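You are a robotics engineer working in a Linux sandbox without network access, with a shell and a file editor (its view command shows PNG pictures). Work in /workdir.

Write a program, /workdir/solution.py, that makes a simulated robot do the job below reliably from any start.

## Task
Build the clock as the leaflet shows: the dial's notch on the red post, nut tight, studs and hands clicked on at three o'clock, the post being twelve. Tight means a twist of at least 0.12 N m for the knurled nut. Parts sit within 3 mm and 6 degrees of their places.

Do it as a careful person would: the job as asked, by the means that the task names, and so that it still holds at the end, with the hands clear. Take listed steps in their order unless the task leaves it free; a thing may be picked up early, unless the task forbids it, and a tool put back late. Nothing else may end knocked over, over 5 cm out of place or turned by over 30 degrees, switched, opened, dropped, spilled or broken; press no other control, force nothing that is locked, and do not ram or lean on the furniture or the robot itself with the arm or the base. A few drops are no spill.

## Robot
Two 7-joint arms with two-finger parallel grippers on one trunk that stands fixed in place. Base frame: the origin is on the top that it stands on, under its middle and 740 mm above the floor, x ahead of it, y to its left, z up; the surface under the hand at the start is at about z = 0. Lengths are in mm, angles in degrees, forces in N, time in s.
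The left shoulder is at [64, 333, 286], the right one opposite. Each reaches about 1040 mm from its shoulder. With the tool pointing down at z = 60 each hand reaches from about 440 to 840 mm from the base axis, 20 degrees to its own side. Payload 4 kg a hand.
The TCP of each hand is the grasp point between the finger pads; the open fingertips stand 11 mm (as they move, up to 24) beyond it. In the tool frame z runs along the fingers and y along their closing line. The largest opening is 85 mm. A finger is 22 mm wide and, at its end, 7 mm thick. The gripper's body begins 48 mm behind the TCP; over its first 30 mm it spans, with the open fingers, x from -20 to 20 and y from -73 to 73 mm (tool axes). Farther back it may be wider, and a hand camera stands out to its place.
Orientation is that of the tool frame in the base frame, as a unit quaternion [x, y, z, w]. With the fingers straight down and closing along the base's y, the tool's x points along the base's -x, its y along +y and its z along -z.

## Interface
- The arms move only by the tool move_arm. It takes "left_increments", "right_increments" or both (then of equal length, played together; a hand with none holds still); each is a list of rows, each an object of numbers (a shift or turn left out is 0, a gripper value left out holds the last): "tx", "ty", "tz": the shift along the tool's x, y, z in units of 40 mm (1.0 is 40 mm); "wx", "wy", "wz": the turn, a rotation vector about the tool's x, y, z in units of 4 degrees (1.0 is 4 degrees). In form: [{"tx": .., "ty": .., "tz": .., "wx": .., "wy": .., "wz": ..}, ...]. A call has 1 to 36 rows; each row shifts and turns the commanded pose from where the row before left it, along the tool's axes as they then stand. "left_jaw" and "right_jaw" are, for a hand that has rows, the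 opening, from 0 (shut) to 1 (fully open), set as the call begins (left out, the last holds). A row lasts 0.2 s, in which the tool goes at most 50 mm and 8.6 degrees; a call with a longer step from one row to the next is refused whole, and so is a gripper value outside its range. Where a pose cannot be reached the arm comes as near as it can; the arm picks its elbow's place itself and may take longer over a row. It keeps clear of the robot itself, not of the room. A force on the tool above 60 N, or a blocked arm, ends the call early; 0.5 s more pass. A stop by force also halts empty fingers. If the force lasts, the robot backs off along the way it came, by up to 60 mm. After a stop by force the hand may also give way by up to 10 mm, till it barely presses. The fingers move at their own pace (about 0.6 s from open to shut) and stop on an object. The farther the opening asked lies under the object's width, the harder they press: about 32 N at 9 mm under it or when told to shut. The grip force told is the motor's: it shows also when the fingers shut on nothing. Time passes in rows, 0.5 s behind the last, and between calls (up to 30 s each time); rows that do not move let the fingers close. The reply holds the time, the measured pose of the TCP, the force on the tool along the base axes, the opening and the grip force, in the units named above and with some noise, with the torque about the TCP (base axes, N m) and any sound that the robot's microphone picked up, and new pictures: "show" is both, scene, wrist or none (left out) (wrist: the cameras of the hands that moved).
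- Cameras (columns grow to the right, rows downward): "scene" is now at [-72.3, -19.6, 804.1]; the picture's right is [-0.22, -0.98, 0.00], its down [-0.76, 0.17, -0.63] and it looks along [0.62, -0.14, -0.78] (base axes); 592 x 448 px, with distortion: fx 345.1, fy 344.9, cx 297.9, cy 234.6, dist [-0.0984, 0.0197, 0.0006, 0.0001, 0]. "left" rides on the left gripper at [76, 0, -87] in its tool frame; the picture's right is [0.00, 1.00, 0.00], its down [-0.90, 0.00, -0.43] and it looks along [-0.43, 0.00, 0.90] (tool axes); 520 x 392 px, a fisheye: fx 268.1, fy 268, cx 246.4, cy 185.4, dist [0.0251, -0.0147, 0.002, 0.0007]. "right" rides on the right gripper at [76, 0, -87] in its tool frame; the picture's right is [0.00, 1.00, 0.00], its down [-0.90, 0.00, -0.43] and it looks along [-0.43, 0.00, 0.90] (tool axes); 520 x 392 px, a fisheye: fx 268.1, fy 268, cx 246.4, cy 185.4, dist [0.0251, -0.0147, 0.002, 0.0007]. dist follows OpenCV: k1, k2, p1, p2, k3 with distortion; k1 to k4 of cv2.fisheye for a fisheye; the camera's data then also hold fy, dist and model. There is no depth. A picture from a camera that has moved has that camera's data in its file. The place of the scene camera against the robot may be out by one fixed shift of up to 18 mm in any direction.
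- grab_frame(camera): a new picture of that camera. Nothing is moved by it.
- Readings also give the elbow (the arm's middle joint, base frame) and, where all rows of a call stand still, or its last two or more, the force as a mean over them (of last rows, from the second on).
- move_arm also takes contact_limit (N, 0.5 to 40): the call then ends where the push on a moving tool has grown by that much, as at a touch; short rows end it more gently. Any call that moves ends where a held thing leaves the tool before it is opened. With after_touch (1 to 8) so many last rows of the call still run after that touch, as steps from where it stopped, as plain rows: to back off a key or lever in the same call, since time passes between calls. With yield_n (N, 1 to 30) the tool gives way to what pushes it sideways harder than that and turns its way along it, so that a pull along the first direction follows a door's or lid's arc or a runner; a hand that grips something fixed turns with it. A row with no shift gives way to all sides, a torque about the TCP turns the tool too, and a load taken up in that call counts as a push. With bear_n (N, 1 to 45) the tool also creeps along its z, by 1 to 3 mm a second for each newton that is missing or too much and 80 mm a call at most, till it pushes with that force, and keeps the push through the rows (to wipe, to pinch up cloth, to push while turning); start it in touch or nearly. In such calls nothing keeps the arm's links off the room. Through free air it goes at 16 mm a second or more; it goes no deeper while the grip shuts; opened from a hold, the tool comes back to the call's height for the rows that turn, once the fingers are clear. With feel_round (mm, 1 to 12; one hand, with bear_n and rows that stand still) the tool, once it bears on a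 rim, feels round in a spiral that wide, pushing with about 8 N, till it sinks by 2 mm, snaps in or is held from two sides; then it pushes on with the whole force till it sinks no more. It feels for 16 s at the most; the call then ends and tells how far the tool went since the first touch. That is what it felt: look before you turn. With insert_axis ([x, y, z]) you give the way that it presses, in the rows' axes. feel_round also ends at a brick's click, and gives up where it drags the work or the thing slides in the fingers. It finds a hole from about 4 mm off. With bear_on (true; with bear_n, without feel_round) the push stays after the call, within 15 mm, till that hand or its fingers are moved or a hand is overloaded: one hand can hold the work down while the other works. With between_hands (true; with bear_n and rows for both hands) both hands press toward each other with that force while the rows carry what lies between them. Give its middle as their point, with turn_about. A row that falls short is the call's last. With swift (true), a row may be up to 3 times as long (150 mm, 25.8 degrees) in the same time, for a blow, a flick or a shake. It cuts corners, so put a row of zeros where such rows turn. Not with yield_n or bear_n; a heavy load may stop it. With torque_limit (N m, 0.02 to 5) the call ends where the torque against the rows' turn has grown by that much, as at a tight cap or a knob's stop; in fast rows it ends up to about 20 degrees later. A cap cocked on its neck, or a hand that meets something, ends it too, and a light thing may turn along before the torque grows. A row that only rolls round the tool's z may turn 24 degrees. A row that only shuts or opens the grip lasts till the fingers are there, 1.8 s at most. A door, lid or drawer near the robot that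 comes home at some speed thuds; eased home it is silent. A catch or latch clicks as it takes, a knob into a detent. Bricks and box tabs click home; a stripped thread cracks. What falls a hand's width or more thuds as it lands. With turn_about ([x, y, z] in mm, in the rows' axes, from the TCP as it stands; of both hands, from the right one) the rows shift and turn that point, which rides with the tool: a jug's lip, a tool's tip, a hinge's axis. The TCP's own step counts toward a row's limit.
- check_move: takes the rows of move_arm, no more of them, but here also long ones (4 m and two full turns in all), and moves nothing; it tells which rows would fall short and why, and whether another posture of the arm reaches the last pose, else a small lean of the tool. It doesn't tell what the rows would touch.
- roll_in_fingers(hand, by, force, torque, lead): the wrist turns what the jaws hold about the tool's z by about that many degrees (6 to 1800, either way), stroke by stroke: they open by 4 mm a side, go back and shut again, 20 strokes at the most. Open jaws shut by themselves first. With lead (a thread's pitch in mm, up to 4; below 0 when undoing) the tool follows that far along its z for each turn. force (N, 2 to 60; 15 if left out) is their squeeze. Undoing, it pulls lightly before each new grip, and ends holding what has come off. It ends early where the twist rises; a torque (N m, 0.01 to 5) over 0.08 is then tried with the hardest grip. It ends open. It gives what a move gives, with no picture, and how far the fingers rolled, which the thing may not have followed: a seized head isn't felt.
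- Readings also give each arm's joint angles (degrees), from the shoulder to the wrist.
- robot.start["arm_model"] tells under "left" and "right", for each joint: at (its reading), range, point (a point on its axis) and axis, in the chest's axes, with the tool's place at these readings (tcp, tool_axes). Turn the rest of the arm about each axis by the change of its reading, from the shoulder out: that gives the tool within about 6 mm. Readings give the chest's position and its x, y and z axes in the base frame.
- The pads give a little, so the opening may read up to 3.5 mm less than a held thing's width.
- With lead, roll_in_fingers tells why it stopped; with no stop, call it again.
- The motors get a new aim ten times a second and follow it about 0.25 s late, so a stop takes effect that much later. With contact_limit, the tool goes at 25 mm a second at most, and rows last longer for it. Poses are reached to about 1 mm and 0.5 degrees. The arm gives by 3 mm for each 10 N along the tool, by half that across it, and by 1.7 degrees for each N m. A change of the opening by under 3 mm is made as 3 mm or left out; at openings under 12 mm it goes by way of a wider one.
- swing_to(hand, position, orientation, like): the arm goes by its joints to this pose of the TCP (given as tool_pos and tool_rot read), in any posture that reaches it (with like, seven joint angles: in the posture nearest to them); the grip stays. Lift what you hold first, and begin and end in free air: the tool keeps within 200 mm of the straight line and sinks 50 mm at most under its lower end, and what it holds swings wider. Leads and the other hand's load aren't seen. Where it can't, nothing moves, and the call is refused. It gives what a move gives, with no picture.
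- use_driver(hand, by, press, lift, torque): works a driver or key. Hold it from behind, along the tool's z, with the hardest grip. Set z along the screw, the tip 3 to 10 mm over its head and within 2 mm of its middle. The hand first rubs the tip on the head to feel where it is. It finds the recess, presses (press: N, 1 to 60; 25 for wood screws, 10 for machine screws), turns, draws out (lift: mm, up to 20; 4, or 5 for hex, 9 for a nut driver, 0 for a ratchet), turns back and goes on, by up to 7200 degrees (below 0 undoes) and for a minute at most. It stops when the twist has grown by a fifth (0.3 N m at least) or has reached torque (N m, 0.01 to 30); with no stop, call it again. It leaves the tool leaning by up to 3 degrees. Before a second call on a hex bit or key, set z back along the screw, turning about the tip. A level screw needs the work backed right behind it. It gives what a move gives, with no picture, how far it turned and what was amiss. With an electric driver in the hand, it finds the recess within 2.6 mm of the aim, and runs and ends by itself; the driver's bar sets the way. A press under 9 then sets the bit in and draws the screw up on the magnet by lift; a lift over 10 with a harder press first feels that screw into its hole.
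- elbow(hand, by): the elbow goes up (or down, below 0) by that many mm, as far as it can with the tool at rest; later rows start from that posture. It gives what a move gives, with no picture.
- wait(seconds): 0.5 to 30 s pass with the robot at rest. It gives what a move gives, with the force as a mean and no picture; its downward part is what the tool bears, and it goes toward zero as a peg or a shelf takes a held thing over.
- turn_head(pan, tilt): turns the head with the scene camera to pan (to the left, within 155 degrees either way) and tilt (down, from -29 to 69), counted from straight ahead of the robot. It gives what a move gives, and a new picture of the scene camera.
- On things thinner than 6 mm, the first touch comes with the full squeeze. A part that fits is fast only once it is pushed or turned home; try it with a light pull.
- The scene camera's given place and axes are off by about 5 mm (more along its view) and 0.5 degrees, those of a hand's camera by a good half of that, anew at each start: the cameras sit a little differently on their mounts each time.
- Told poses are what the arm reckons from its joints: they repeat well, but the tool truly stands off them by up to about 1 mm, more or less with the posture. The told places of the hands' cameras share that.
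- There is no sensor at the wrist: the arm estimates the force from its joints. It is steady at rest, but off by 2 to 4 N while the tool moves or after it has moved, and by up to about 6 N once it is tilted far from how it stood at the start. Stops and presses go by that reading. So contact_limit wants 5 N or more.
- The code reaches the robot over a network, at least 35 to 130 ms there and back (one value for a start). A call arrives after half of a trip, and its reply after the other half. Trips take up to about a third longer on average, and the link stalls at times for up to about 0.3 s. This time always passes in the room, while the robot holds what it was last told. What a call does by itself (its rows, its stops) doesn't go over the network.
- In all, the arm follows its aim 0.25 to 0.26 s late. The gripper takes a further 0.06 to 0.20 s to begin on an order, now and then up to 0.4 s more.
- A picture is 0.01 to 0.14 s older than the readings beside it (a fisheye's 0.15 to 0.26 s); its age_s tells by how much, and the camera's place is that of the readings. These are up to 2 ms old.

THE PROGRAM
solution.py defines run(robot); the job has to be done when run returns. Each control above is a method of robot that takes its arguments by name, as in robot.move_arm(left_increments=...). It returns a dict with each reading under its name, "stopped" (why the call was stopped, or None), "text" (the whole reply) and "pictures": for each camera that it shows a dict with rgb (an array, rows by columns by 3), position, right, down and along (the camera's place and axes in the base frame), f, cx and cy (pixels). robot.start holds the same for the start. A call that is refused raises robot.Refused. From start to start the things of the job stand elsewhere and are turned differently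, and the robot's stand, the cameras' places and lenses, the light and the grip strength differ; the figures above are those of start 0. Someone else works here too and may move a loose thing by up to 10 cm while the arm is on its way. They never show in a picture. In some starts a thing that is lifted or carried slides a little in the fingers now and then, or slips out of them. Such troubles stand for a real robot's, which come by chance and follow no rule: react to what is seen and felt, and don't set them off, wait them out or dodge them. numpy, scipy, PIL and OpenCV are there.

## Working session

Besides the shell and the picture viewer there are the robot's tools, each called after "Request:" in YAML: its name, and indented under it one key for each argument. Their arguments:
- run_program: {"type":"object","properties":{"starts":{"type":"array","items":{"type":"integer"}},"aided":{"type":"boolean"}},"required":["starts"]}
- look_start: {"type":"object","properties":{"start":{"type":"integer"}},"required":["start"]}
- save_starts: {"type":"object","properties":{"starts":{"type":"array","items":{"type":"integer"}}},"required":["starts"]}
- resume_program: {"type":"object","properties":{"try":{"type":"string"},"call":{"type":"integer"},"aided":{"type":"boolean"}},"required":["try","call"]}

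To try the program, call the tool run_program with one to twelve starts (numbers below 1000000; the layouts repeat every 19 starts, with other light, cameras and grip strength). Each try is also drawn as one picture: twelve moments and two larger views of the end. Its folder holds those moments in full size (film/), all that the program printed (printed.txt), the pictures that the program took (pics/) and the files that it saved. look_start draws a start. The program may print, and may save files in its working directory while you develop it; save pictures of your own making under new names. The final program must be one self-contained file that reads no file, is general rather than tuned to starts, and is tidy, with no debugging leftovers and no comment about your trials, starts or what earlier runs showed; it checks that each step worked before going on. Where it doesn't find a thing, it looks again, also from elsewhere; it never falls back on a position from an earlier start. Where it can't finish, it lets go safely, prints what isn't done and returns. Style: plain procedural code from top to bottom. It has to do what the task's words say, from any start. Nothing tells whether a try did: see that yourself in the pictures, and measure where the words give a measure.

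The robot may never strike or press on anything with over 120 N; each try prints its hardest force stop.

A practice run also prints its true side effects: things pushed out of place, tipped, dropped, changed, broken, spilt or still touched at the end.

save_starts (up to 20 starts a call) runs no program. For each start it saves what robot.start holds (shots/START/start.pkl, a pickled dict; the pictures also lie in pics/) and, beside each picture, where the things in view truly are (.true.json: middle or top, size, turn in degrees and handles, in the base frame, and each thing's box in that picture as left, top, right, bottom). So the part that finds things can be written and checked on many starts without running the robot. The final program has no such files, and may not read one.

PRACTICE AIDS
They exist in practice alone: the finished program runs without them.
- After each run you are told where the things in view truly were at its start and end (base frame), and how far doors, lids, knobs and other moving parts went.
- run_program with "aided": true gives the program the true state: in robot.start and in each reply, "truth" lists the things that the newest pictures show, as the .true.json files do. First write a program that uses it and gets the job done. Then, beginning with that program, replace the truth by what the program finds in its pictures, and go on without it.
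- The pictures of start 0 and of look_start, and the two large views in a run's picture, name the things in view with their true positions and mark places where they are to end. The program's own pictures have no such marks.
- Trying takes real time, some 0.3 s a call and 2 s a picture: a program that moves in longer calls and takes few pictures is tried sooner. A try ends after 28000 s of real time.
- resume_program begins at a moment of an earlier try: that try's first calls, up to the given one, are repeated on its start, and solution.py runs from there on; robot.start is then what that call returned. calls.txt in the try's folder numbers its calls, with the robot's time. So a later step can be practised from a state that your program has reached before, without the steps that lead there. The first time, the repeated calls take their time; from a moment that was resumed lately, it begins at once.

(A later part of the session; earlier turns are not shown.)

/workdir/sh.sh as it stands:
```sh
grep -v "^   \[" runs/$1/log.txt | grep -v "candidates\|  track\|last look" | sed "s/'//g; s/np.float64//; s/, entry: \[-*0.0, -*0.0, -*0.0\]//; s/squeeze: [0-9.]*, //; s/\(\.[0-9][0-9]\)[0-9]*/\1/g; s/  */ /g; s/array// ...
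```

Request:
run_program:
  starts: [300,301,302,303,304,305,306,308,309,310,311,312]
  aided: true

```text
start 300: the program ran to its end; ended at 1264 s after 717 calls; force stops 0; side effects: none; picture: runs/087_start300/film.png
truly, at the start (base frame, mm): clock jig middle [550.0, -377.0, 38.0], turned 44.0 degrees; clock movement middle [600.0, -150.0, 30.0], turned 116.0 degrees; rubber washer middle [522.0, -108.0, 17.0], turned 135.0 degrees; poured dial middle [773.0, -521.0, 39.0], turned 100.0 degrees; brass washer middle [486.0, -72.0, 17.0], turned 135.0 degrees; knurled nut middle [491.0, -259.0, 10.0], turned 66.0 degrees; hour stud middle [520.0, -166.0, 13.0], turned -153.0 degrees; hour stud middle [474.0, -121.0, 13.0], turned 58.0 degrees; hour stud middle [439.0, -167.0, 13.0], turned 31.0 degrees; hour stud middle [460.0, -59.0, 13.0], turned 149.0 degrees; hour hand middle [442.0, -244.0, 21.0], turned 135.0 degrees; minute hand middle [396.0, -277.0, 21.0], turned 45.0 degrees; leaflet middle [382.0, -505.0, 133.0], turned 132.0 degrees; clock work board middle [629.0, -346.0, 18.0], turned 135.0 degrees
truly, at the end (base frame, mm): clock jig middle [550.0, -376.0, 38.0], turned 44.0 degrees; clock movement middle [553.0, -381.0, 60.0], turned -136.0 degrees; rubber washer middle [554.0, -380.0, 54.0], turned 105.0 degrees; poured dial middle [553.0, -381.0, 58.0], turned 43.0 degrees; brass washer middle [553.0, -381.0, 62.0], turned 1.0 degrees; knurled nut middle [553.0, -381.0, 66.0], turned 73.0 degrees; hour stud middle [600.0, -431.0, 62.0], turned -65.0 degrees; hour stud middle [505.0, -331.0, 62.0], turned 106.0 degrees; hour stud middle [503.0, -428.0, 62.0], turned 29.0 degrees; hour stud middle [603.0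, -333.0, 62.0], turned 27.0 degrees; hour hand middle [564.0, -371.0, 74.0], turned 44.0 degrees; minute hand middle [537.0, -363.0, 81.0], turned 43.0 degrees; clock work board middle [630.0, -346.0, 18.0], turned 135.0 degrees; leaflet middle [382.0, -505.0, 133.0], turned 132.0 degrees
all done

start 301: the program ran to its end; ended at 1028 s after 578 calls; force stops 0; side effects: none; picture: runs/087_start301/film.png
truly, at the start (base frame, mm): clock jig middle [645.0, -473.0, 38.0], turned 135.0 degrees; clock movement middle [629.0, -284.0, 30.0], turned -125.0 degrees; rubber washer middle [557.0, -214.0, 17.0], turned 135.0 degrees; poured dial middle [808.0, -627.0, 39.0], turned 100.0 degrees; brass washer middle [521.0, -179.0, 17.0], turned 135.0 degrees; knurled nut middle [568.0, -381.0, 10.0], turned -87.0 degrees; hour stud middle [479.0, -308.0, 13.0], turned 129.0 degrees; hour stud middle [438.0, -272.0, 13.0], turned -115.0 degrees; hour stud middle [477.0, -240.0, 19.0], turned -45.0 degrees; hour stud middle [361.0, -201.0, 7.0], turned 47.0 degrees; hour hand middle [477.0, -351.0, 21.0], turned 135.0 degrees; minute hand middle [432.0, -383.0, 21.0], turned 45.0 degrees; leaflet middle [441.0, -665.0, 133.0], turned 127.0 degrees; clock work board middle [665.0, -453.0, 18.0], turned 135.0 degrees
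truly, at the end (base frame, mm): clock jig middle [645.0, -473.0, 38.0], turned 135.0 degrees; clock movement middle [649.0, -469.0, 60.0], turned -135.0 degrees; rubber washer middle [649.0, -469.0, 54.0], turned 106.0 degrees; poured dial middle [649.0, -469.0, 58.0], turned 135.0 degrees; brass washer middle [649.0, -469.0, 62.0], turned 2.0 degrees; knurled nut middle [649.0, -469.0, 66.0], turned 95.0 degrees; hour stud middle [600.0, -518.0, 62.0], turned 142.0 degrees; hour stud middle [697.0, -420.0, 62.0], turned 78.0 degrees; hour stud middle [698.0, -517.0, 62.0], turned 34.0 degrees; hour stud middle [600.0, -420.0, 62.0], turned -54.0 degrees; hour hand middle [638.0, -459.0, 74.0], turned 135.0 degrees; minute hand middle [631.0, -486.0, 81.0], turned 134.0 degrees; clock work board middle [665.0, -453.0, 18.0], turned 135.0 degrees; leaflet middle [441.0, -665.0, 133.0], turned 127.0 degrees
all done

start 302: the program ran to its end; ended at 980 s after 575 calls; force stops 0; side effects: none; picture: runs/087_start302/film.png
truly, at the start (base frame, mm): clock jig middle [604.0, -391.0, 38.0], turned 132.0 degrees; clock movement middle [619.0, -204.0, 30.0], turned -47.0 degrees; rubber washer middle [536.0, -111.0, 17.0], turned 135.0 degrees; poured dial middle [790.0, -523.0, 39.0], turned 100.0 degrees; brass washer middle [501.0, -76.0, 17.0], turned 135.0 degrees; knurled nut middle [526.0, -260.0, 10.0], turned -131.0 degrees; hour stud middle [461.0, -181.0, 13.0], turned 131.0 degrees; hour stud middle [406.0, -152.0, 13.0], turned -146.0 degrees; hour stud middle [462.0, -106.0, 13.0], turned -55.0 degrees; hour stud middle [419.0, -50.0, 13.0], turned 21.0 degrees; hour hand middle [458.0, -249.0, 21.0], turned 135.0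 degrees; minute hand middle [412.0, -281.0, 21.0], turned 45.0 degrees; leaflet middle [407.0, -577.0, 133.0], turned 141.0 degrees; clock work board middle [646.0, -349.0, 18.0], turned 135.0 degrees
truly, at the end (base frame, mm): clock jig middle [604.0, -391.0, 38.0], turned 132.0 degrees; clock movement middle [608.0, -387.0, 60.0], turned 132.0 degrees; rubber washer middle [608.0, -387.0, 54.0], turned 93.0 degrees; poured dial middle [608.0, -387.0, 58.0], turned 132.0 degrees; brass washer middle [608.0, -387.0, 62.0], turned -43.0 degrees; knurled nut middle [608.0, -387.0, 66.0], turned 173.0 degrees; hour stud middle [654.0, -438.0, 62.0], turned -145.0 degrees; hour stud middle [557.0, -433.0, 62.0], turned 29.0 degrees; hour stud middle [660.0, -341.0, 62.0], turned 121.0 degrees; hour stud middle [562.0, -336.0, 62.0], turned -93.0 degrees; hour hand middle [598.0, -376.0, 74.0], turned 132.0 degrees; minute hand middle [590.0, -403.0, 81.0], turned 132.0 degrees; clock work board middle [646.0, -349.0, 18.0], turned 135.0 degrees; leaflet middle [407.0, -577.0, 133.0], turned 141.0 degrees
all done

start 303: the program ran to its end; ended at 850 s after 459 calls; force stops 0; side effects: none; picture: runs/087_start303/film.png
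truly, at the start (base frame, mm): clock jig middle [723.0, -323.0, 38.0], turned -51.0 degrees; clock movement middle [395.0, -189.0, 30.0], turned 134.0 degrees; rubber washer middle [557.0, -143.0, 17.0], turned 135.0 degrees; poured dial middle [808.0, -556.0, 39.0], turned 100.0 degrees; brass washer middle [522.0, -108.0, 17.0], turned 135.0 degrees; knurled nut middle [561.0, -230.0, 10.0], turned -77.0 degrees; hour stud middle [520.0, -165.0, 13.0], turned 176.0 degrees; hour stud middle [537.0, -107.0, 13.0], turned -51.0 degrees; hour stud middle [504.0, -142.0, 13.0], turned 63.0 degrees; hour stud middle [400.0, -92.0, 7.0], turned 133.0 degrees; hour hand middle [477.0, -280.0, 21.0], turned 135.0 degrees; minute hand middle [432.0, -312.0, 21.0], turned 45.0 degrees; leaflet middle [493.0, -642.0, 133.0], turned 127.0 degrees; clock work board middle [665.0, -382.0, 18.0], turned 135.0 degrees
truly, at the end (base frame, mm): clock jig middle [723.0, -323.0, 38.0], turned -51.0 degrees; clock movement middle [718.0, -327.0, 60.0], turned 129.0 degrees; rubber washer middle [718.0, -327.0, 54.0], turned 5.0 degrees; poured dial middle [718.0, -328.0, 58.0], turned -51.0 degrees; brass washer middle [624.0, -171.0, 7.0], turned 135.0 degrees; knurled nut middle [561.0, -230.0, 10.0], turned -77.0 degrees; hour stud middle [521.0, -165.0, 13.0], turned 176.0 degrees; hour stud middle [537.0, -107.0, 13.0], turned -51.0 degrees; hour stud middle [504.0, -142.0, 13.0], turned 63.0 degrees; hour stud middle [400.0, -92.0, 7.0], turned 133.0 degrees; hour hand middle [477.0, -280.0, 21.0], turned 135.0 degrees; minute hand middle [432.0, -312.0, 21.0], turned 45.0 degrees; clock work board middle [665.0, -382.0, 18.0], turned 135.0 degrees; leaflet middle [493.0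, -642.0, 133.0], turned 127.0 degrees
Stopped: the brass washer isn't on the shaft ['movement', 'rubber washer', 'dial']

start 304: the program ran to its end; ended at 391 s after 255 calls; force stops 0; side effects: none; picture: runs/087_start304/film.png
truly, at the start (base frame, mm): clock jig middle [583.0, -329.0, 38.0], turned 134.0 degrees; clock movement middle [527.0, -118.0, 30.0], turned -41.0 degrees; rubber washer middle [498.0, -69.0, 17.0], turned 134.0 degrees; poured dial middle [744.0, -485.0, 39.0], turned 99.0 degrees; brass washer middle [464.0, -33.0, 17.0], turned 134.0 degrees; knurled nut middle [523.0, -193.0, 10.0], turned 104.0 degrees; hour stud middle [431.0, -137.0, 13.0], turned -152.0 degrees; hour stud middle [543.0, -53.0, 13.0], turned 35.0 degrees; hour stud middle [491.0, -30.0, 13.0], turned 170.0 degrees; hour stud middle [474.0, 3.0, 13.0], turned 62.0 degrees; hour hand middle [417.0, -205.0, 21.0], turned 134.0 degrees; minute hand middle [371.0, -236.0, 21.0], turned 44.0 degrees; leaflet middle [471.0, -609.0, 133.0], turned 138.0 degrees; clock work board middle [603.0, -309.0, 18.0], turned 134.0 degrees
truly, at the end (base frame, mm): clock jig middle [583.0, -329.0, 38.0], turned 134.0 degrees; clock movement middle [587.0, -324.0, 60.0], turned 134.0 degrees; rubber washer middle [588.0, -324.0, 54.0], turned 9.0 degrees; poured dial middle [587.0, -324.0, 58.0], turned 134.0 degrees; brass washer middle [587.0, -361.0, 62.0], turned -152.0 degrees; knurled nut middle [523.0, -193.0, 10.0], turned 104.0 degrees; hour stud middle [431.0, -137.0, 13.0], turned -152.0 degrees; hour stud middle [543.0, -53.0, 13.0], turned 35.0 degrees; hour stud middle [491.0, -30.0, 13.0], turned 170.0 degrees; hour stud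 middle [474.0, 3.0, 13.0], turned 62.0 degrees; hour hand middle [417.0, -205.0, 21.0], turned 134.0 degrees; minute hand middle [371.0, -236.0, 21.0], turned 44.0 degrees; clock work board middle [603.0, -309.0, 18.0], turned 134.0 degrees
Stopped: the brass washer is nowhere in sight ['movement', 'rubber washer', 'dial']

start 305: the program ran to its end; ended at 1086 s after 606 calls; force stops 0; side effects: none; picture: runs/087_start305/film.png
truly, at the start (base frame, mm): clock jig middle [618.0, -342.0, 38.0], turned 137.0 degrees; clock movement middle [368.0, -83.0, 30.0], turned -152.0 degrees; rubber washer middle [522.0, -107.0, 17.0], turned 135.0 degrees; poured dial middle [773.0, -521.0, 39.0], turned 100.0 degrees; brass washer middle [487.0, -72.0, 17.0], turned 135.0 degrees; knurled nut middle [551.0, -240.0, 10.0], turned -134.0 degrees; hour stud middle [552.0, -91.0, 13.0], turned -133.0 degrees; hour stud middle [499.0, -136.0, 13.0], turned -16.0 degrees; hour stud middle [404.0, -144.0, 13.0], turned 29.0 degrees; hour stud middle [392.0, -8.0, 7.0], turned -125.0 degrees; hour hand middle [442.0, -244.0, 21.0], turned 135.0 degrees; minute hand middle [397.0, -276.0, 21.0], turned 45.0 degrees; leaflet middle [440.0, -552.0, 133.0], turned 132.0 degrees; clock work board middle [630.0, -346.0, 18.0], turned 135.0 degrees
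truly, at the end (base frame, mm): clock jig middle [618.0, -342.0, 38.0], turned 137.0 degrees; clock movement middle [621.0, -338.0, 60.0], turned 47.0 degrees; rubber washer middle [621.0, -338.0, 54.0], turned 34.0 degrees; poured dial middle [621.0, -338.0, 58.0], turned 138.0 degrees; brass washer middle [621.0, -338.0, 62.0], turned -17.0 degrees; knurled nut middle [621.0, -338.0, 66.0], turned -126.0 degrees; hour stud middle [575.0, -389.0, 62.0], turned -122.0 degrees; hour stud middle [668.0, -287.0, 62.0], turned 61.0 degrees; hour stud middle [672.0, -385.0, 62.0], turned 103.0 degrees; hour stud middle [571.0, -291.0, 62.0], turned -71.0 degrees; hour hand middle [611.0, -328.0, 74.0], turned 138.0 degrees; minute hand middle [605.0, -355.0, 81.0], turned 135.0 degrees; clock work board middle [630.0, -346.0, 18.0], turned 135.0 degrees; leaflet middle [440.0, -552.0, 133.0], turned 132.0 degrees
all done

start 306: the program ran to its end; ended at 1206 s after 657 calls; force stops 0; side effects: none; picture: runs/087_start306/film.png
truly, at the start (base frame, mm): clock jig middle [591.0, -339.0, 38.0], turned 134.0 degrees; clock movement middle [660.0, -218.0, 30.0], turned 134.0 degrees; rubber washer middle [506.0, -80.0, 17.0], turned 134.0 degrees; poured dial middle [752.0, -496.0, 39.0], turned 99.0 degrees; brass washer middle [471.0, -44.0, 17.0], turned 134.0 degrees; knurled nut middle [501.0, -217.0, 10.0], turned -46.0 degrees; hour stud middle [540.0, -121.0, 13.0], turned 57.0 degrees; hour stud middle [446.0, -63.0, 13.0], turned -2.0 degrees; hour stud middle [476.0, -16.0, 13.0], turned 156.0 degrees; hour stud middle [364.0, -87.0, 13.0], turned -26.0 degrees; hour hand middle [425.0, -215.0, 21.0], turned 134.0 degrees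; minute hand middle [379.0, -247.0, 21.0], turned 44.0 degrees; leaflet middle [473.0, -615.0, 133.0], turned 141.0 degrees; clock work board middle [611.0, -319.0, 18.0], turned 134.0 degrees
truly, at the end (base frame, mm): clock jig middle [591.0, -339.0, 38.0], turned 134.0 degrees; clock movement middle [595.0, -336.0, 60.0], turned -46.0 degrees; rubber washer middle [595.0, -336.0, 54.0], turned 11.0 degrees; poured dial middle [595.0, -336.0, 58.0], turned 134.0 degrees; brass washer middle [595.0, -335.0, 62.0], turned 1.0 degrees; knurled nut middle [595.0, -336.0, 66.0], turned -86.0 degrees; hour stud middle [643.0, -385.0, 62.0], turned 147.0 degrees; hour stud middle [645.0, -288.0, 62.0], turned 169.0 degrees; hour stud middle [547.0, -286.0, 62.0], turned -31.0 degrees; hour stud middle [546.0, -384.0, 62.0], turned -34.0 degrees; hour hand middle [585.0, -326.0, 74.0], turned 136.0 degrees; minute hand middle [578.0, -352.0, 81.0], turned 134.0 degrees; clock work board middle [611.0, -319.0, 18.0], turned 134.0 degrees
all done

start 308: the program ran to its end; ended at 1957 s after 1047 calls; force stops 0; side effects: none; picture: runs/087_start308/film.png
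truly, at the start (base frame, mm): clock jig middle [645.0, -472.0, 38.0], turned 135.0 degrees; clock movement middle [680.0, -309.0, 30.0], turned 43.0 degrees; rubber washer middle [557.0, -214.0, 17.0], turned 135.0 degrees; poured dial middle [808.0, -627.0, 39.0], turned 100.0 degrees; brass washer middle [522.0, -178.0, 17.0], turned 135.0 degrees; knurled nut middle [602.0, -361.0, 10.0], turned -148.0 degrees; hour stud middle [578.0, -266.0, 13.0], turned 80.0 degrees; hour stud middle [539.0, -174.0, 13.0], turned 161.0 degrees; hour stud middle [509.0, -224.0, 13.0], turned -88.0 degrees; hour stud middle [475.0, -177.0, 13.0], turned -171.0 degrees; hour hand middle [477.0, -351.0, 21.0], turned 135.0 degrees; minute hand middle [432.0, -383.0, 21.0], turned 45.0 degrees; leaflet middle [425.0, -639.0, 133.0], turned 140.0 degrees; clock work board middle [665.0, -452.0, 18.0], turned 135.0 degrees
truly, at the end (base frame, mm): clock jig middle [644.0, -472.0, 38.0], turned 134.0 degrees; rubber washer middle [647.0, -469.0, 54.0], turned 169.0 degrees; poured dial middle [647.0, -468.0, 58.0], turned 134.0 degrees; knurled nut middle [647.0, -468.0, 66.0], turned 76.0 degrees; hour stud middle [697.0, -420.0, 62.0], turned -166.0 degrees; hour stud middle [696.0, -518.0, 62.0], turned 44.0 degrees; hour stud middle [598.0, -517.0, 62.0], turned -108.0 degrees; hour stud middle [599.0, -419.0, 62.0], turned 89.0 degrees; hour hand middle [637.0, -458.0, 74.0], turned 135.0 degrees; minute hand middle [630.0, -485.0, 81.0], turned 135.0 degrees; clock work board middle [665.0, -452.0, 18.0], turned 135.0 degrees; leaflet middle [425.0, -639.0, 133.0], turned 140.0 degrees
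all done

start 309: the program ran to its end; ended at 1485 s after 845 calls; force stops 0; side effects: none; picture: runs/087_start309/film.png
truly, at the start (base frame, mm): clock jig middle [653.0, -436.0, 38.0], turned -129.0 degrees; clock movement middle [719.0, -251.0, 30.0], turned 122.0 degrees; rubber washer middle [592.0, -178.0, 17.0], turned 135.0 degrees; poured dial middle [843.0, -592.0, 39.0], turned 100.0 degrees; brass washer middle [557.0, -143.0, 17.0], turned 135.0 degrees; knurled nut middle [614.0, -288.0, 10.0], turned -87.0 degrees; hour stud middle [511.0, -259.0, 13.0], turned 140.0 degrees; hour stud middle [622.0, -150.0, 13.0], turned 108.0 degrees; hour stud middle [486.0, -225.0, 13.0], turned -39.0 degrees; hour stud middle [527.0, -118.0, 13.0], turned 17.0 degrees; hour hand middle [513.0, -315.0, 21.0], turned 135.0 degrees; minute hand middle [467.0, -347.0, 21.0], turned 45.0 degrees; leaflet middle [514.0, -680.0, 133.0], turned 138.0 degrees
truly, at the end (base frame, mm): clock jig middle [654.0, -436.0, 38.0], turned -129.0 degrees; clock movement middle [649.0, -431.0, 60.0], turned 50.0 degrees; rubber washer middle [649.0, -431.0, 54.0], turned 17.0 degrees; poured dial middle [649.0, -431.0, 58.0], turned -130.0 degrees; brass washer middle [649.0, -432.0, 62.0], turned 1.0 degrees; knurled nut middle [649.0, -431.0, 66.0], turned -83.0 degrees; hour stud middle [606.0, -484.0, 62.0], turned -163.0 degrees; hour stud middle [703.0, -475.0, 62.0], turned -140.0 degrees; hour stud middle [596.0, -387.0, 62.0], turned -121.0 degrees; hour stud middle [693.0, -378.0, 62.0], turned -160.0 degrees; hour hand middle [746.0, -249.0, 8.0], turned 77.0 degrees; minute hand middle [468.0, -347.0, 21.0], turned 45.0 degrees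; clock work board middle [701.0, -417.0, 18.0], turned 135.0 degrees; leaflet middle [514.0, -680.0, 133.0], turned 138.0 degrees
Stopped: the hour hand isn't clicked on ['movement', 'rubber washer', 'dial', 'brass washer', 'nut', 'studs']

start 310: the program ran to its end; ended at 956 s after 537 calls; force stops 0; side effects: none; picture: runs/087_start310/film.png
truly, at the start (base frame, mm): clock jig middle [639.0, -385.0, 38.0], turned 135.0 degrees; clock movement middle [621.0, -163.0, 30.0], turned -171.0 degrees; rubber washer middle [549.0, -127.0, 17.0], turned 135.0 degrees; poured dial middle [803.0, -538.0, 39.0], turned 100.0 degrees; brass washer middle [513.0, -92.0, 17.0], turned 135.0 degrees; knurled nut middle [523.0, -245.0, 10.0], turned -86.0 degrees; hour stud middle [535.0, -187.0, 13.0], turned 91.0 degrees; hour stud middle [424.0, -190.0, 13.0], turned -129.0 degrees; hour stud middle [520.0, -153.0, 13.0], turned 124.0 degrees; hour stud middle [398.0, -114.0, 13.0], turned -101.0 degrees; hour hand middle [470.0, -264.0, 21.0], turned 135.0 degrees; minute hand middle [425.0, -297.0, 21.0], turned 45.0 degrees; leaflet middle [400.0, -553.0, 133.0], turned 135.0 degrees; clock work board middle [659.0, -364.0, 18.0], turned 135.0 degrees
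truly, at the end (base frame, mm): clock jig middle [639.0, -385.0, 38.0], turned 135.0 degrees; clock movement middle [643.0, -380.0, 60.0], turned 46.0 degrees; rubber washer middle [643.0, -381.0, 54.0], turned 88.0 degrees; poured dial middle [643.0, -380.0, 58.0], turned 135.0 degrees; brass washer middle [643.0, -380.0, 62.0], turned -4.0 degrees; knurled nut middle [643.0, -380.0, 66.0], turned -156.0 degrees; hour stud middle [595.0, -332.0, 62.0], turned 1.0 degrees; hour stud middle [692.0, -429.0, 62.0], turned -39.0 degrees; hour stud middle [595.0, -429.0, 62.0], turned 12.0 degrees; hour stud middle [692.0, -332.0, 62.0], turned 69.0 degrees; hour hand middle [633.0, -370.0, 74.0], turned 134.0 degrees; minute hand middle [626.0, -397.0, 81.0], turned 134.0 degrees; clock work board middle [659.0, -365.0, 18.0], turned 136.0 degrees; leaflet middle [400.0, -553.0, 133.0], turned 135.0 degrees
all done

start 311: the program ran to its end; ended at 299 s after 212 calls; force stops 0; side effects: none; picture: runs/087_start311/film.png
truly, at the start (base frame, mm): clock jig middle [707.0, -456.0, 38.0], turned 134.0 degrees; clock movement middle [423.0, -214.0, 30.0], turned 50.0 degrees; rubber washer middle [623.0, -195.0, 17.0], turned 134.0 degrees; poured dial middle [868.0, -613.0, 39.0], turned 99.0 degrees; brass washer middle [589.0, -160.0, 17.0], turned 134.0 degrees; knurled nut middle [713.0, -301.0, 10.0], turned -158.0 degrees; hour stud middle [593.0, -272.0, 19.0], turned -46.0 degrees; hour stud middle [614.0, -151.0, 13.0], turned 163.0 degrees; hour stud middle [535.0, -247.0, 13.0], turned -64.0 degrees; hour stud middle [539.0, -105.0, 13.0], turned -38.0 degrees; hour hand middle [542.0, -331.0, 21.0], turned 134.0 degrees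; minute hand middle [496.0, -363.0, 21.0], turned 44.0 degrees; leaflet middle [483.0, -652.0, 133.0], turned 140.0 degrees
truly, at the end (base frame, mm): clock jig middle [707.0, -456.0, 38.0], turned 134.0 degrees; clock movement middle [712.0, -451.0, 60.0], turned -136.0 degrees; rubber washer middle [712.0, -452.0, 54.0], turned 167.0 degrees; poured dial middle [712.0, -452.0, 58.0], turned 134.0 degrees; brass washer middle [689.0, -447.0, 62.0], turned 134.0 degrees; knurled nut middle [713.0, -301.0, 10.0], turned -158.0 degrees; hour stud middle [593.0, -272.0, 19.0], turned -46.0 degrees; hour stud middle [614.0, -151.0, 13.0], turned 163.0 degrees; hour stud middle [535.0, -247.0, 13.0], turned -64.0 degrees; hour stud middle [539.0, -105.0, 13.0], turned -38.0 degrees; hour hand middle [542.0, -331.0, 21.0], turned 134.0 degrees; minute hand middle [496.0, -363.0, 21.0], turned 44.0 degrees; clock work board middle [728.0, -436.0, 18.0], turned 134.0 degrees; leaflet middle [483.0, -652.0, 133.0], turned 140.0 degrees
Stopped: the brass washer is nowhere in sight ['movement', 'rubber washer', 'dial']

start 312: the program ran to its end; ended at 1507 s after 719 calls; force stops 0; side effects: none; picture: runs/087_start312/film.png
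truly, at the start (base frame, mm): clock jig middle [680.0, -437.0, 38.0], turned 135.0 degrees; clock movement middle [393.0, -257.0, 30.0], turned 7.0 degrees; rubber washer middle [592.0, -178.0, 17.0], turned 135.0 degrees; poured dial middle [843.0, -592.0, 39.0], turned 100.0 degrees; brass washer middle [557.0, -143.0, 17.0], turned 135.0 degrees; knurled nut middle [614.0, -317.0, 10.0], turned -79.0 degrees; hour stud middle [652.0, -203.0, 13.0], turned -4.0 degrees; hour stud middle [530.0, -164.0, 13.0], turned 90.0 degrees; hour stud middle [549.0, -208.0, 13.0], turned 85.0 degrees; hour stud middle [494.0, -115.0, 13.0], turned 152.0 degrees; hour hand middle [513.0, -315.0, 21.0], turned 135.0 degrees; minute hand middle [467.0, -347.0, 21.0], turned 45.0 degrees; leaflet middle [509.0, -630.0, 133.0], turned 136.0 degrees
truly, at the end (base frame, mm): clock jig middle [679.0, -438.0, 38.0], turned 135.0 degrees; clock movement middle [684.0, -433.0, 60.0], turned -135.0 degrees; rubber washer middle [683.0, -433.0, 54.0], turned 12.0 degrees; poured dial middle [684.0, -433.0, 58.0], turned 134.0 degrees; brass washer middle [684.0, -433.0, 62.0], turned -122.0 degrees; knurled nut middle [684.0, -434.0, 67.0], turned -122.0 degrees; hour stud middle [649.0, -204.0, 13.0], turned -4.0 degrees; hour stud middle [537.0, -162.0, 12.0], turned 105.0 degrees; hour stud middle [556.0, -207.0, 12.0], turned 99.0 degrees; hour stud middle [498.0, -109.0, 12.0], turned 138.0 degrees; hour hand middle [505.0, -341.0, 12.0], turned -160.0 degrees; minute hand middle [465.0, -349.0, 21.0], turned 45.0 degrees; clock work board middle [699.0, -417.0, 18.0], turned 135.0 degrees; leaflet middle [509.0, -630.0, 133.0], turned 136.0 degrees
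Stopped: the nut isn't tight ['movement', 'rubber washer', 'dial', 'brass washer']
```

```bash
cd /workdir; grep -h DROP runs/087_*/log.txt | awk '{print $2,$3,$4}' | sort | uniq -c | sort -k2 | tr '\n' ';'; for s in 303 309 312; do echo "=== $s"; sh sh.sh 087_start$s | tac | sed '/== mark/q' | tac | head -24; done
```

```text
      1 brass washer dial;      3 brass washer mid;      1 hour hand low;      7 hour hand mid;      2 minute hand dial;      3 minute hand high;      2 minute hand mid;      1 movement high (array([;      1 movement mid (array([;      1 movement mid (array([147.,;      1 movement mid (array([149.,;      1 nut dial (array([135.,;      1 nut low (array([149.,;      1 nut mid (array([105.,;      2 rubber washer high;      2 rubber washer mid;      1 stud dial (array([46.,;      1 stud high (array([145.,;      1 stud high (array([188.,;      1 stud high (array([69.,;      2 stud low (array([;=== 303
== mark dial call 254
 found nut [ 560.98 -229.77 6.42 0. ] 0.87
 found brass washer [ 522.01 -107.75 15.64 0. ] 0.69
 grasp ({lean: 0, yaw: 315.2, offset: [-8.0, -0.0, 21.2], tips: -3, room: 1.3, opening: 26}, (-44.82))
DROP brass washer mid (([131., -83., 7.]), [632.0, -229.0, 7.0], 0)
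 found brass washer [ 631.73 -229.6 4.91 0. ] 1.0
 grasp None
 drag [12.5 21.65 0. ] 17.25 99.95 0 110
 found brass washer [ 643.28 -212.1 5. 0. ] 1.0
 grasp None
 drag [17.68 17.68 0. ] 17.25 86.42 0 110
 found brass washer [ 657.45 -199.54 4.82 0. ] 1.0
 grasp None
 drag [ 0. 25. 0.] 17.25 87.31 0 110
 found brass washer [ 657.6 -184.24 5.9 0. ] 1.0
 grasp None
 drag [-12.5 21.65 0. ] 17.25 88.70 0 110
 found brass washer [ 649. -168.4 5.57 0. ] 1.0
 grasp None
 drag [-17.68 17.68 0. ] 17.25 90.34 0 110
 found brass washer [ 638.09 -156.58 4.88 0. ] 1.0
 grasp None
 drag [-17.68 -17.68 0. ] 17.25 91.69 0 110
 found brass washer [ 625.72 -169.94 5.14 0. ] 1.0
=== 309
== mark studs call 672
 found hour hand [ 523.01 -325.36 15.63 134.13 0. -1.81] 0.75
 lies 16.80 -0.22 -0.20
 grasp ({lean: 0, yaw: 0.0, offset: [0.0, 0.0, 22.8], tips: -1.5, room: 3, opening: 22}, (-225.87))
DROP hour hand mid (([172., 46., 8.]), [544.0, -327.0, 8.0], 5)
 found hour hand [ 538.48 -339.72 7.31 65.1 0. 1.61] 0.88
 lies 8.66 2.09 0.37
 grasp ({lean: -12, yaw: 0.0, offset: [-0.7, 0.0, 27.7], tips: 1.2, room: -6.2, opening: 16.5}, (65.10))
 drag [38.97 22.5 0. ] 14.68 238.83 0 102.87
 found hour hand [ 574.17 -318.34 8.51 63.16 0. -1.66] 0.86
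 lies 10.79 2.05 0.13
 grasp ({lean: 0, yaw: 180.0, offset: [0.0, 0.0, 25.5], tips: 1.2, room: 1.5, opening: 16.5}, (-116.84))
 found hour hand [ 577.32 -318.76 8.51 84.18 0. -4.73] 0.71
 lies 10.26 -3.22 0.79
 grasp ({lean: 0, yaw: 180.0, offset: [0.0, 0.0, 25.5], tips: 1.2, room: 0.5, opening: 19}, (-95.82))
 drag [17.68 17.68 0. ] 15.44 76.24 0 110
 found hour hand [ 594.89 -302.97 8.97 83.78 0. -5.96] 0.68
 lies 9.93 -4.16 0.02
 grasp ({lean: 0, yaw: 180.0, offset: [0.0, 0.0, 25.5], tips: 1.2, room: 3, opening: 22}, (-96.22))
 found hour hand [ 594.74 -303.37 7.07 83.71 0. -1.62] 0.78
 lies 8.31 -0.73 0.07
 grasp ({lean: 0, yaw: 180.0, offset: [0.0, 0.0, 25.5], tips: 1.2, room: 3, opening: 22}, (-96.28))
 drag [31.82 31.82 0. ] 15.72 77.85 0 110
 found hour hand [ 625.05 -274.14 9.6 82.56 0. -8.18] 0.67
=== 312
== mark brass_washer call 182
 found nut [ 614.5 -317.16 7.68 0. ] 0.78
 grasp ({lean: 0, yaw: 265.2, offset: [0.0, 0.0, 25.7], tips: 1.5, room: 3, opening: 26}, (-94.82))
DROP nut dial (([135., -34., 10.]), [631.0, -297.0, 10.0], 180)
 found lying nut [ 664.3 -446.53 46.42 57.05] 0.39
 found lying nut [ 629.6 -489.9 55.19 44.19] 0.43
 found nut [ 631.32 -298.03 5.98 0. ] 0.80
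 grasp ({lean: 0, yaw: 215.2, offset: [0.0, 0.0, 25.7], tips: 1.5, room: 3, opening: 26}, (-144.82))
 in hand nut [1.08 0. ] 0.5 true 1.02
 threaded to 71.10 [0.8 0.45 8.5 ]
 height nut top [-0.09 0.05 2.51 0. ] 0.82
 found lying nut [ 530.33 -165.59 0.32 7.11] 0.40
 found lying stud [ 550.41 -208.58 7.11 148.31] 0.48
 found lying stud [ 494.64 -116.02 8.72 28.47] 0.46
 found lying nut [ 648.43 -397.44 5.63 166.88] 0.40
 found lying stud [ 651.66 -204.78 7.68 38.16] 0.48
 found lying nut [ 499.46 -302.64 -3.91 134. ] 0.5
 grasp ({lean: 0, yaw: 180.0, offset: [-8.0, 0.0, 27.2], tips: 3, room: -0.3, opening: 26}, (-46.00))
 found lying nut [ 500.12 -300.94 3.52 135.62] 0.35
 found lying stud [ 548.41 -207.77 11.49 323.79] 0.41
 found lying stud [ 531.92 -163.35 10.54 226.69] 0.48
 found lying stud [ 496.15 -114.55 10.31 216.55] 0.45
 found lying nut [ 647.91 -397.18 7.28 163.34] 0.45
 grasp ({lean: -24, yaw: 151.8, offset: [-11.2, -0.0, 29.6], tips: 5, room: -3.9, opening: 23}, (-44.82))
```

```bash
cd /workdir && for s in 304 311; do echo "=== $s"; grep -v "^   \[" runs/087_start$s/log.txt | tac | sed '/== mark/q' | tac | cut -c1-230 | grep -v "track"| head -30; done; grep -n "pic" runs/087_start311/log.txt | tail -22 | awk '{print $4,$6,$7}' | tr '\n' ' '; echo; sh sh.sh 087_start309 | tail -12; grep -A12 "room': 3, 'opening': 22}, .*-96.2" runs/087_start309/log.txt | head -14 | cut -c1-190; cat o5.py
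```

```text
=== 304
== mark dial call 118
  candidates brass washer [(0.22, [139.0, -22.0, 10.0]), (0.13, [296.0, -92.0, 10.0]), (0.04, [240.0, 5.0, 10.0]), (0.04, [227.0, -135.0, 10.0]), (0.03, [314.0, -127.0, 10.0]), (0.03, [281.0, -112.0, 10.0])]
  found nut [ 521.96 -193.29    5.83    0.  ] 0.7857142857142857
  found brass washer [462.84 -33.41  14.4    0.  ] 0.6964285714285714
  grasp ({'lean': 0, 'yaw': 314.2, 'offset': [-5.0, 0.0, 21.2], 'tips': -3, 'entry': [0.0, -0.0, 0.0], 'squeeze': 9, 'room': 3, 'opening': 26}, np.float64(-45.778264879104924))
  last look [ 0.2  -0.11  0.    0.    0.    0.  ] 0.8571428571428571
DROP brass washer mid (array([109., -53.,   7.]), [565.0, -193.0, 7.0], 180)
  candidates brass washer [(0.2, [139.0, -22.0, 10.0]), (0.18, [109.0, -53.0, 10.0]), (0.08, [-5.0, 103.0, 61.0]), (0.07, [247.0, 3.0, 10.0]), (0.06, [317.0, -122.0, 10.0]), (0.05, [281.0, -111.0, 10.0])]
  found brass washer [ 563.82 -193.44    4.08    0.  ] 0.9285714285714286
  grasp ({'lean': -61, 'yaw': 134.2, 'offset': [-11.9, 0.0, 22.6], 'tips': 0, 'entry': [0.0, -0.0, -0.0], 'squeeze': 2.1, 'room': 3.0, 'opening': 26}, np.float64(-225.77826487910497))
  last look [ 0.61 -0.21  0.    0.    0.    0.  ] 1.0
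  found brass washer [ 562.17 -194.46    5.18    0.  ] 1.0
  grasp ({'lean': -61, 'yaw': 464.2, 'offset': [-11.9, -0.0, 22.6], 'tips': 0, 'entry': [0.0, -0.0, -0.0], 'squeeze': 2.1, 'room': 3.0, 'opening': 26}, np.float64(-255.77826487910497))
  drag [-6.47 24.15  0.  ] 17.25 90.10458878338297 0 110
  candidates brass washer [(0.21, [140.0, -23.0, 10.0]), (0.18, [126.0, -61.0, 10.0]), (0.06, [247.0, 4.0, 10.0]), (0.05, [282.0, -115.0, 10.0]), (0.05, [318.0, -127.0, 10.0]), (0.04, [227.0, -132.0, 10.0])]
  found brass washer [ 557.8  -176.95    5.02    0.  ] 0.9642857142857143
  grasp ({'lean': -61, 'yaw': 134.2, 'offset': [-11.9, 0.0, 22.6], 'tips': 0, 'entry': [0.0, -0.0, -0.0], 'squeeze': 2.1, 'room': 3.0, 'opening': 26}, np.float64(-225.77826487910497))
  last look [-0.07  0.44  0.    0.    0.    0.  ] 1.0
  in hand brass washer [-1.12  0.  ] 1.0 true -0.3696748735339955
  threaded to 94.09748037011947 [ 0.48  0.16 33.1 ]
  pressed to [ 0.63  0.64 -0.6 ] [-1.5  0.6 10.2] False
  pressed to [-0.27  0.34 -0.59] [-1.3  1.1  8.2] False
  washer step -0.008394092721800916
  candidates brass washer [(0.19, [139.0, -22.0, 11.0]), (0.14, [-25.0, 48.0, 60.0]), (0.09, [247.0, 2.0, 10.0]), (0.05, [229.0, -133.0, 10.0]), (0.05, [6.0, 106.0, 61.0]), (0.02, [6.0, 43.0, 61.0])]
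  found nut [ 585.95 -360.02   55.44    0.  ] 0.5535714285714286
  found lying stud [ 528.11 -378.57   57.69  230.66] 0.46774193548387094
  candidates brass washer [(0.2, [139.0, -22.0, 10.0]), (0.04, [240.0, 5.0, 10.0]), (0.04, [61.0, 29.0, 10.0]), (0.04, [227.0, -135.0, 10.0]), (0.03, [314.0, -127.0, 10.0]), (0.03, [276.0, -114.0, 10.0])]
  found nut [ 521.62 -193.36    5.07    0.  ] 0.8214285714285714
  candidates brass washer [(0.2, [139.0, -22.0, 10.0]), (0.04, [241.0, 2.0, 10.0]), (0.02, [325.0, -12.0, 10.0]), (0.01, [205.0, -12.0, 10.0]), (0.01, [136.0, -32.0, 10.0]), (0.01, [325.0, -24.0, 10.0])]
  candidates brass washer [(0.2, [139.0, -23.0, 10.0]), (0.07, [247.0, 2.0, 10.0]), (0.06, [281.0, -116.0, 10.0]), (0.05, [227.0, -138.0, 10.0]), (0.02, [207.0, -22.0, 10.0]), (0.02, [228.0, -132.0, 10.0])]
=== 311
== mark dial call 118
  candidates brass washer [(0.15, [107.0, -82.0, 11.0]), (0.14, [296.0, -92.0, 11.0]), (0.1, [211.0, -12.0, 10.0]), (0.06, [61.0, 29.0, 10.0]), (0.05, [370.0, -96.0, 10.0]), (0.05, [268.0, 10.0, 10.0])]
  found nut [ 711.42 -301.91    6.62    0.  ] 0.8214285714285714
  found brass washer [ 587.82 -160.61   15.13    0.  ] 0.8214285714285714
  grasp ({'lean': 0, 'yaw': 314.2, 'offset': [-8.0, -0.0, 21.2], 'tips': -3, 'entry': [0.0, -0.0, 0.0], 'squeeze': 9, 'room': 3, 'opening': 26}, np.float64(-45.8334019817183))
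  last look [ 0.19 -0.27  0.    0.    0.    0.  ] 0.35714285714285715
DROP brass washer dial (array([65., -9., 62.]), [688.0, -383.0, 62.0], 0)
  candidates brass washer [(0.23, [107.0, -81.0, 10.0]), (0.14, [66.0, -6.0, 60.0]), (0.13, [219.0, -12.0, 10.0]), (0.09, [275.0, 8.0, 10.0]), (0.07, [-0.0, 103.0, 61.0]), (0.04, [6.0, 43.0, 61.0])]
  found brass washer [ 686.38 -383.63   59.44    0.    -19.06  -14.59] 0.7142857142857143
  drag [ -0. -70.   0.] -6.815834509957598 85.10594106830172 0 105.03991457783667
  candidates brass washer [(0.25, [107.0, -82.0, 10.0]), (0.19, [19.0, 36.0, 60.0]), (0.12, [219.0, -15.0, 10.0]), (0.09, [274.0, 7.0, 10.0]), (0.07, [-0.0, 102.0, 61.0]), (0.03, [205.0, -21.0, 10.0])]
  found nut [ 688.15 -447.35   55.64    0.  ] 0.5178571428571429
  found lying stud [ 652.1  -505.73   54.74  225.6 ] 0.3064516129032258
  found nut [ 711.46 -301.96    6.83    0.  ] 0.7678571428571429
  found brass washer [ 681.01 -402.31   59.24    0.  ] 0.30357142857142855
  candidates brass washer [(0.16, [108.0, -82.0, 11.0]), (0.09, [207.0, -13.0, 10.0]), (0.06, [371.0, -96.0, 10.0]), (0.05, [61.0, 29.0, 10.0]), (0.05, [268.0, 11.0, 10.0]), (0.04, [284.0, -113.0, 10.0])]
  found lying stud [ 593.34 -272.34   17.23  209.08] 0.6129032258064516
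  found lying stud [ 537.31 -106.52    6.65  337.41] 0.5
  candidates brass washer [(0.07, [211.0, -21.0, 10.0]), (0.04, [273.0, 9.0, 10.0]), (0.03, [326.0, -12.0, 10.0]), (0.01, [245.0, -24.0, 10.0]), (0.01, [246.0, -11.0, 10.0]), (0.01, [325.0, -23.0, 10.0])]
  found lying stud [ 592.26 -272.38   16.12  252.22] 0.45161290322580644
  candidates brass washer [(0.24, [107.0, -81.0, 10.0]), (0.06, [287.0, -113.0, 10.0])]
  found lying stud [ 612.92 -152.14   10.17  331.48] 0.3548387096774194
  candidates brass washer [(0.1, [219.0, -16.0, 10.0]), (0.08, [274.0, 10.0, 10.0]), (0.03, [206.0, -21.0, 10.0])]
  found lying stud [ 593.3  -272.35   15.6   213.52] 0.6129032258064516
  found lying stud [ 534.24 -246.71   10.16  229.58] 0.3709677419354839
  candidates brass washer [(0.13, [202.0, -14.0, 10.0]), (0.07, [266.0, 7.0, 10.0]), (0.06, [282.0, -119.0, 10.0]), (0.04, [366.0, -92.0, 10.0]), (0.02, [220.0, 63.0, 10.0]), (0.02, [324.0, -10.0, 10.0])]
  found lying stud [ 534.33 -246.76   11.08  228.93] 0.43548387096774194
  candidates brass washer [(0.01, [-251.0, 57.0, 10.0]), (0.01, [-267.0, 31.0, 10.0]), (0.01, [-192.0, 19.0, 10.0]), (0.01, [-197.0, 41.0, 10.0]), (0.01, [-236.0, -8.0, 10.0]), (0.01, [-197.0, 7.0, 10.0])]
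  candidates brass washer [(0.24, [19.0, 36.0, 61.0]), (0.21, [107.0, -81.0, 10.0]), (0.16, [222.0, -14.0, 10.0]), (0.07, [-1.0, 102.0, 61.0]), (0.02, [211.0, -21.0, 10.0]), (0.02, [-15.0, -22.0, 61.0])]
Stopped: the brass washer is nowhere in sight ['movement', 'rubber washer', 'dial']
46 ['close_views', 'find'] 47 ['look_out', 'guesses'] 48 ['close_views', 'find'] 49 ['close_views', 'find'] 50 ['close_views', 'find'] 51 ['close_views', 'find'] 52 ['look_out', 'guesses'] 53 ['close_views', 'find'] 54 ['close_views', 'find'] 55 ['look_out', 'guesses'] 56 ['close_views', 'find'] 57 ['close_views', 'find'] 58 ['look_out', 'guesses'] 59 ['close_views', 'find'] 60 ['close_views', 'find'] 61 ['close_views', 'find'] 62 ['close_views', 'find'] 63 ['look_out', 'guesses'] 64 ['close_views', 'find'] 65 ['close_views', 'find'] 66 ['look_out', 'guesses'] 67 ['look_out', 'guesses'] 
 found hour hand [ 696.77 -265.37 9.26 79.33 0. -8.55] 0.62
 lies 11.03 -9.64 0.11
 grasp ({lean: 0, yaw: 180.0, offset: [0.0, 0.0, 25.5], tips: 1.2, room: 3, opening: 22}, (-100.67))
 drag [25. 0. 0.] 17.25 80.79 0 110
 found hour hand [ 720.1 -264.26 10.53 77.6 0. -14.36] 0.63
 lies 10.65 -12.82 -0.65
 grasp ({lean: 0, yaw: 180.0, offset: [0.0, 0.0, 25.5], tips: 1.2, room: 3, opening: 22}, (-102.40))
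 found hour hand [ 720.14 -264.55 9.52 77.88 0. -14.06] 0.64
 lies 10.55 -13.42 -0.05
 grasp ({lean: 0, yaw: 180.0, offset: [0.0, 0.0, 25.5], tips: 1.2, room: 3, opening: 22}, (-102.11))
 drag [25. 0. 0.] 17.25 80.66 0 110
Stopped: the hour hand isnt clicked on [movement, rubber washer, dial, brass washer, nut, studs]
  grasp ({'lean': 0, 'yaw': 180.0, 'offset': [0.0, 0.0, 25.5], 'tips': 1.2, 'entry': [-0.0, -0.0, 0.0], 'squeeze': 9, 'room': 3, 'opening': 22}, np.float64(-96.22362137415737))
   [734] t1256 {right: 5, right_jaw: 0.26} p[593.7, -311.0, 100.4] e[-0.3 -0.3  0.4] F[0.7, -0.5, -0.7] g21.6/0.1  
   [735] t1258 {right: 5} p[594.6, -307.6, 67.1] e[ 0.3  0.3 -0.7] F[1.4, -1.1, -1.7] g21.6/0.1  
   [736] pic 155 right ['pick_up', 'take']
  last look [-0.16  2.67  0.    0.1   0.    0.  ] 0.7333333333333333
   [737] t1260 {right: 3} p[594.4, -310.5, 99.6] e[ 0.4  0.2 -0.4] F[0.8, -2.0, -1.9] g21.6/0.1  
   [738] t1262 {right: 6, right_jaw: 1.0} p[573.4, -375.6, 119.7] e[ 0.9  0.  -0.3] F[0.0, 0.7, -2.2] g85.3/0.0  
   [739] pic 156 right ['close_views', 'find']
   [740] t1263 {right: 4} p[594.3, -303.1, 120.3] e[-0.6 -0.1  0.3] F[1.5, -1.0, -2.7] g85.3/0.0  
   [741] pic 157 right ['close_views', 'find']
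  found hour hand [ 594.74 -303.37    7.07   83.71    0.     -1.62] 0.7888888888888889
  lies 8.313730362910139 -0.7350172319458199 0.07214960954912467
  grasp ({'lean': 0, 'yaw': 180.0, 'offset': [0.0, 0.0, 25.5], 'tips': 1.2, 'entry': [-0.0, -0.0, 0.0], 'squeeze': 9, 'room': 3, 'opening': 22}, np.float64(-96.28708427232637))
  drag [31.82 31.82  0.  ] 15.729795082765126 77.85116808219752 0 110
from off import *
import sys
run=sys.argv[1]
ims=[V(run,int(i))['rgb'][:,:,::-1] for i in sys.argv[2:]]
for im,i in zip(ims,sys.argv[2:]): pass
ims=[cv2.putText(np.ascontiguousarray(im),i,(5,18),0,0.6,(0,255,255),1) for im,i in zip(ims,sys.argv[2:])]
cv2.imwrite('v/m1.png',np.vstack([np.hstack((ims+[ims[0]*0]*3)[i:i+3]) for i in range(0,len(ims),3)]))
```

```bash
cd /workdir && cat src/b_fit.py | head -75; cat off.py; grep -h "height nut top" runs/0[5-8]*/log.txt | awk '{gsub(/[][]/," "); print int($6*2+100.5)/2-50}' | sort -n | uniq -c | tr '\n' ';'
```

```text
def brightness(view):
    return np.sqrt(view["image"].mean(2) / 255)


def darkness(view):
    return -brightness(view)


def red_light(view):
    return view["image"][..., 0] / 255


def yellowness(view):
    return view["image"] @ [1, 1, -2] / (view["image"].sum(2) + 30)


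def brassiness(view):
    """Yellowness with the wood toned down."""
    return 2 * np.clip(yellowness(view), 0, 0.5) ** 2


def gleam(view):
    """High on the well lit top of a brass part, low on its wall."""
    return view["image"] @ [0.5, 0.5, -1] / np.sqrt(255 * np.median(view["image"]) + 1)


def warmth(view):
    """Red over blue, as a logarithm: high on wood and brass, low on the blue board."""
    return np.log((view["image"][..., 0] + 8) / (view["image"][..., 2] + 8))


def woodiness(view):
    return np.clip(warmth(view), -0.3, 0.5)


def redness(view):
    return np.log((view["image"][..., 0] + 8) / (view["image"][..., 1] + 8))


# ---------------------------------------------------------------- fitting outlines to pictures
# An outline has a row for each edge point: x, y, z, the outward direction, and the wall's depth below it.

def ring(radius, z, wall=0.0, middle=(0.0, 0.0), count=28):
    """A round edge; a radius below zero makes it the edge of a hole."""
    angles = np.arange(count) * 360 / count
    out = np.c_[np.cos(np.radians(angles)), np.sin(np.radians(angles))]
    return np.c_[middle + radius * out, np.full(count, z), angles, np.full(count, wall)]


def path(corners, z, wall=0.0, spacing=4.0):
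    """Straight edges through these corners, with the thing on their left."""
    rows = []
    for a, b in zip(np.array(corners[:-1], float), np.array(corners[1:], float)):
        count = max(int(apart(a, b) / spacing), 1)
        rows += [[*(a + (b - a) * (i + 1) / (count + 1)), z, angle_of(b - a) - 90, wall] for i in range(count)]
    return np.array(rows)


def box(half_x, half_y, z, wall=0.0, spacing=4.0):
    return path([(half_x, -half_y), (half_x, half_y), (-half_x, half_y), (-half_x, -half_y), (half_x, -half_y)],
                z, wall, spacing)


def draw(view, outline, place):
    """The pixels of an outline at a place, and the outward direction at each of them.

    A wall that faces the camera shows its foot. Two more values in the place tilt the thing about its own x and y."""
    rotation = turn(UP * place[3]) if len(place) == 4 else turn(UP * place[3]) @ turn([*place[4:6], 0])
    angles = np.radians(outline[:, 3])
    out = np.c_[np.cos(angles), np.sin(angles), 0 * angles] @ rotation.T
    points = outline[:, :3] @ rotation.T + place[:3]
    facing = np.sum((camera_pose(view)[0] - points) * out, 1) > 0
    points = points - np.outer(facing * outline[:, 4], rotation[:, 2])
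    pixels = project(view, points)
    along = project(view, points + 0.1 * np.cross(rotation[:, 2], out)) - pixels
"""offline helpers: load the program's source and saved views"""
import pickle,glob,sys,cv2,numpy as np,time
np.set_printoptions(linewidth=200,suppress=True,precision=2)
for _f in sorted(glob.glob('/workdir/src/[a-y]_*.py')): exec(compile(open(_f).read(),_f,'exec'))
from mont import mont
known['mount']={c:np.zeros(6) for c in ('left','right','scene')}
def R(run): return run if '/' in run else glob.glob(f'/workdir/runs/{run}')[0]
def V(run,i,use=False):
    v=pickle.load(open(f'{R(run)}/v{i:03d}.pkl','rb'))
    v["image"]=cv2.GaussianBlur(np.asarray(v["rgb"],np.float32),(0,0),0.6); v["free"]=np.ones(v["image"].shape[:2],np.uint8)
    if use:
        known.update(v['known'])
        if isinstance(known.get('landmark',[0])[0],str): known['landmark']=globals()[known['landmark'][0]],known['landmark'][1]
    if v['camera']!='scene': mask_gripper(v)
    return v
def TR(run):
    T={}
    for t in pickle.load(open(R(run)+'/truth.pkl','rb')).values(): T.setdefault(t['name'],[]).append(t)
    return T
def over(v,pix,sc=4,half=None,mid=None,mask=False):
    pix=np.concatenate(pix) if isinstance(pix,list) else pix
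    im=v['rgb'][:,:,::-1].copy()
    if mask: im[v['free']==0]=im[v['free']==0]//2+np.array([40,0,0],np.uint8)
    mid=(pix.min(0)+pix.max(0))/2 if mid is None else np.array(mid,float)
    half=int((pix.max(0)-pix.min(0)).max()/2+8) if half is None else half
    o=np.round(mid).astype(int)-half
    im=cv2.warpAffine(im,np.array([[sc,0,-o[0]*sc],[0,sc,-o[1]*sc]],float),(int(2*half*sc),int(2*half*sc)),flags=cv2.INTER_CUBIC)
    for u in (pix-o)*sc: cv2.circle(im,(int(round(u[0])),int(round(u[1]))),1,(0,255,0),-1)
    return im
RUNS=['006_start1','006_start12']+['007_start%d'%s for s in (4,7,13,14,15,18)]
def log(*a): pass
known['fitted']=[]
def true_offset(p): return np.zeros(3)
import json
from PIL import Image
def P(run,n,gap=85):
    """a view from a clean run's pics folder"""
    d=json.load(open(f'{R(run)}/pics/{n:03d}_right.json')); d['rgb']=np.array(Image.open(f'{R(run)}/pics/{n:03d}_right.png').convert('RGB'))
    d['position']=np.array(d['position'])
    ax=Rotation.from_matrix(np.array([d['right'],d['down'],d['along']],float).T).as_matrix()
    cam=Rotation.from_matrix(np.array([[0,1,0],[-0.9,0,-0.43],[-0.43,0,0.9]]).T).as_matrix()
    rot=ax@cam.T
    v=dict(d,camera='right',axes=ax,tool=(d['position']-rot@CAMERA,rot),gap=gap)
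    v["image"]=cv2.GaussianBlur(np.asarray(v["rgb"],np.float32),(0,0),0.6); v["free"]=np.ones(v["image"].shape[:2],np.uint8); mask_gripper(v)
    return v
      1 -2;      2 -1;      8 -0.5;     14 0;     13 0.5;     12 1;      1 1.5;      1 2.5;      1 4.5;      2 5.5;      9 6;     16 6.5;     14 7;      5 7.5;      1 8;
```

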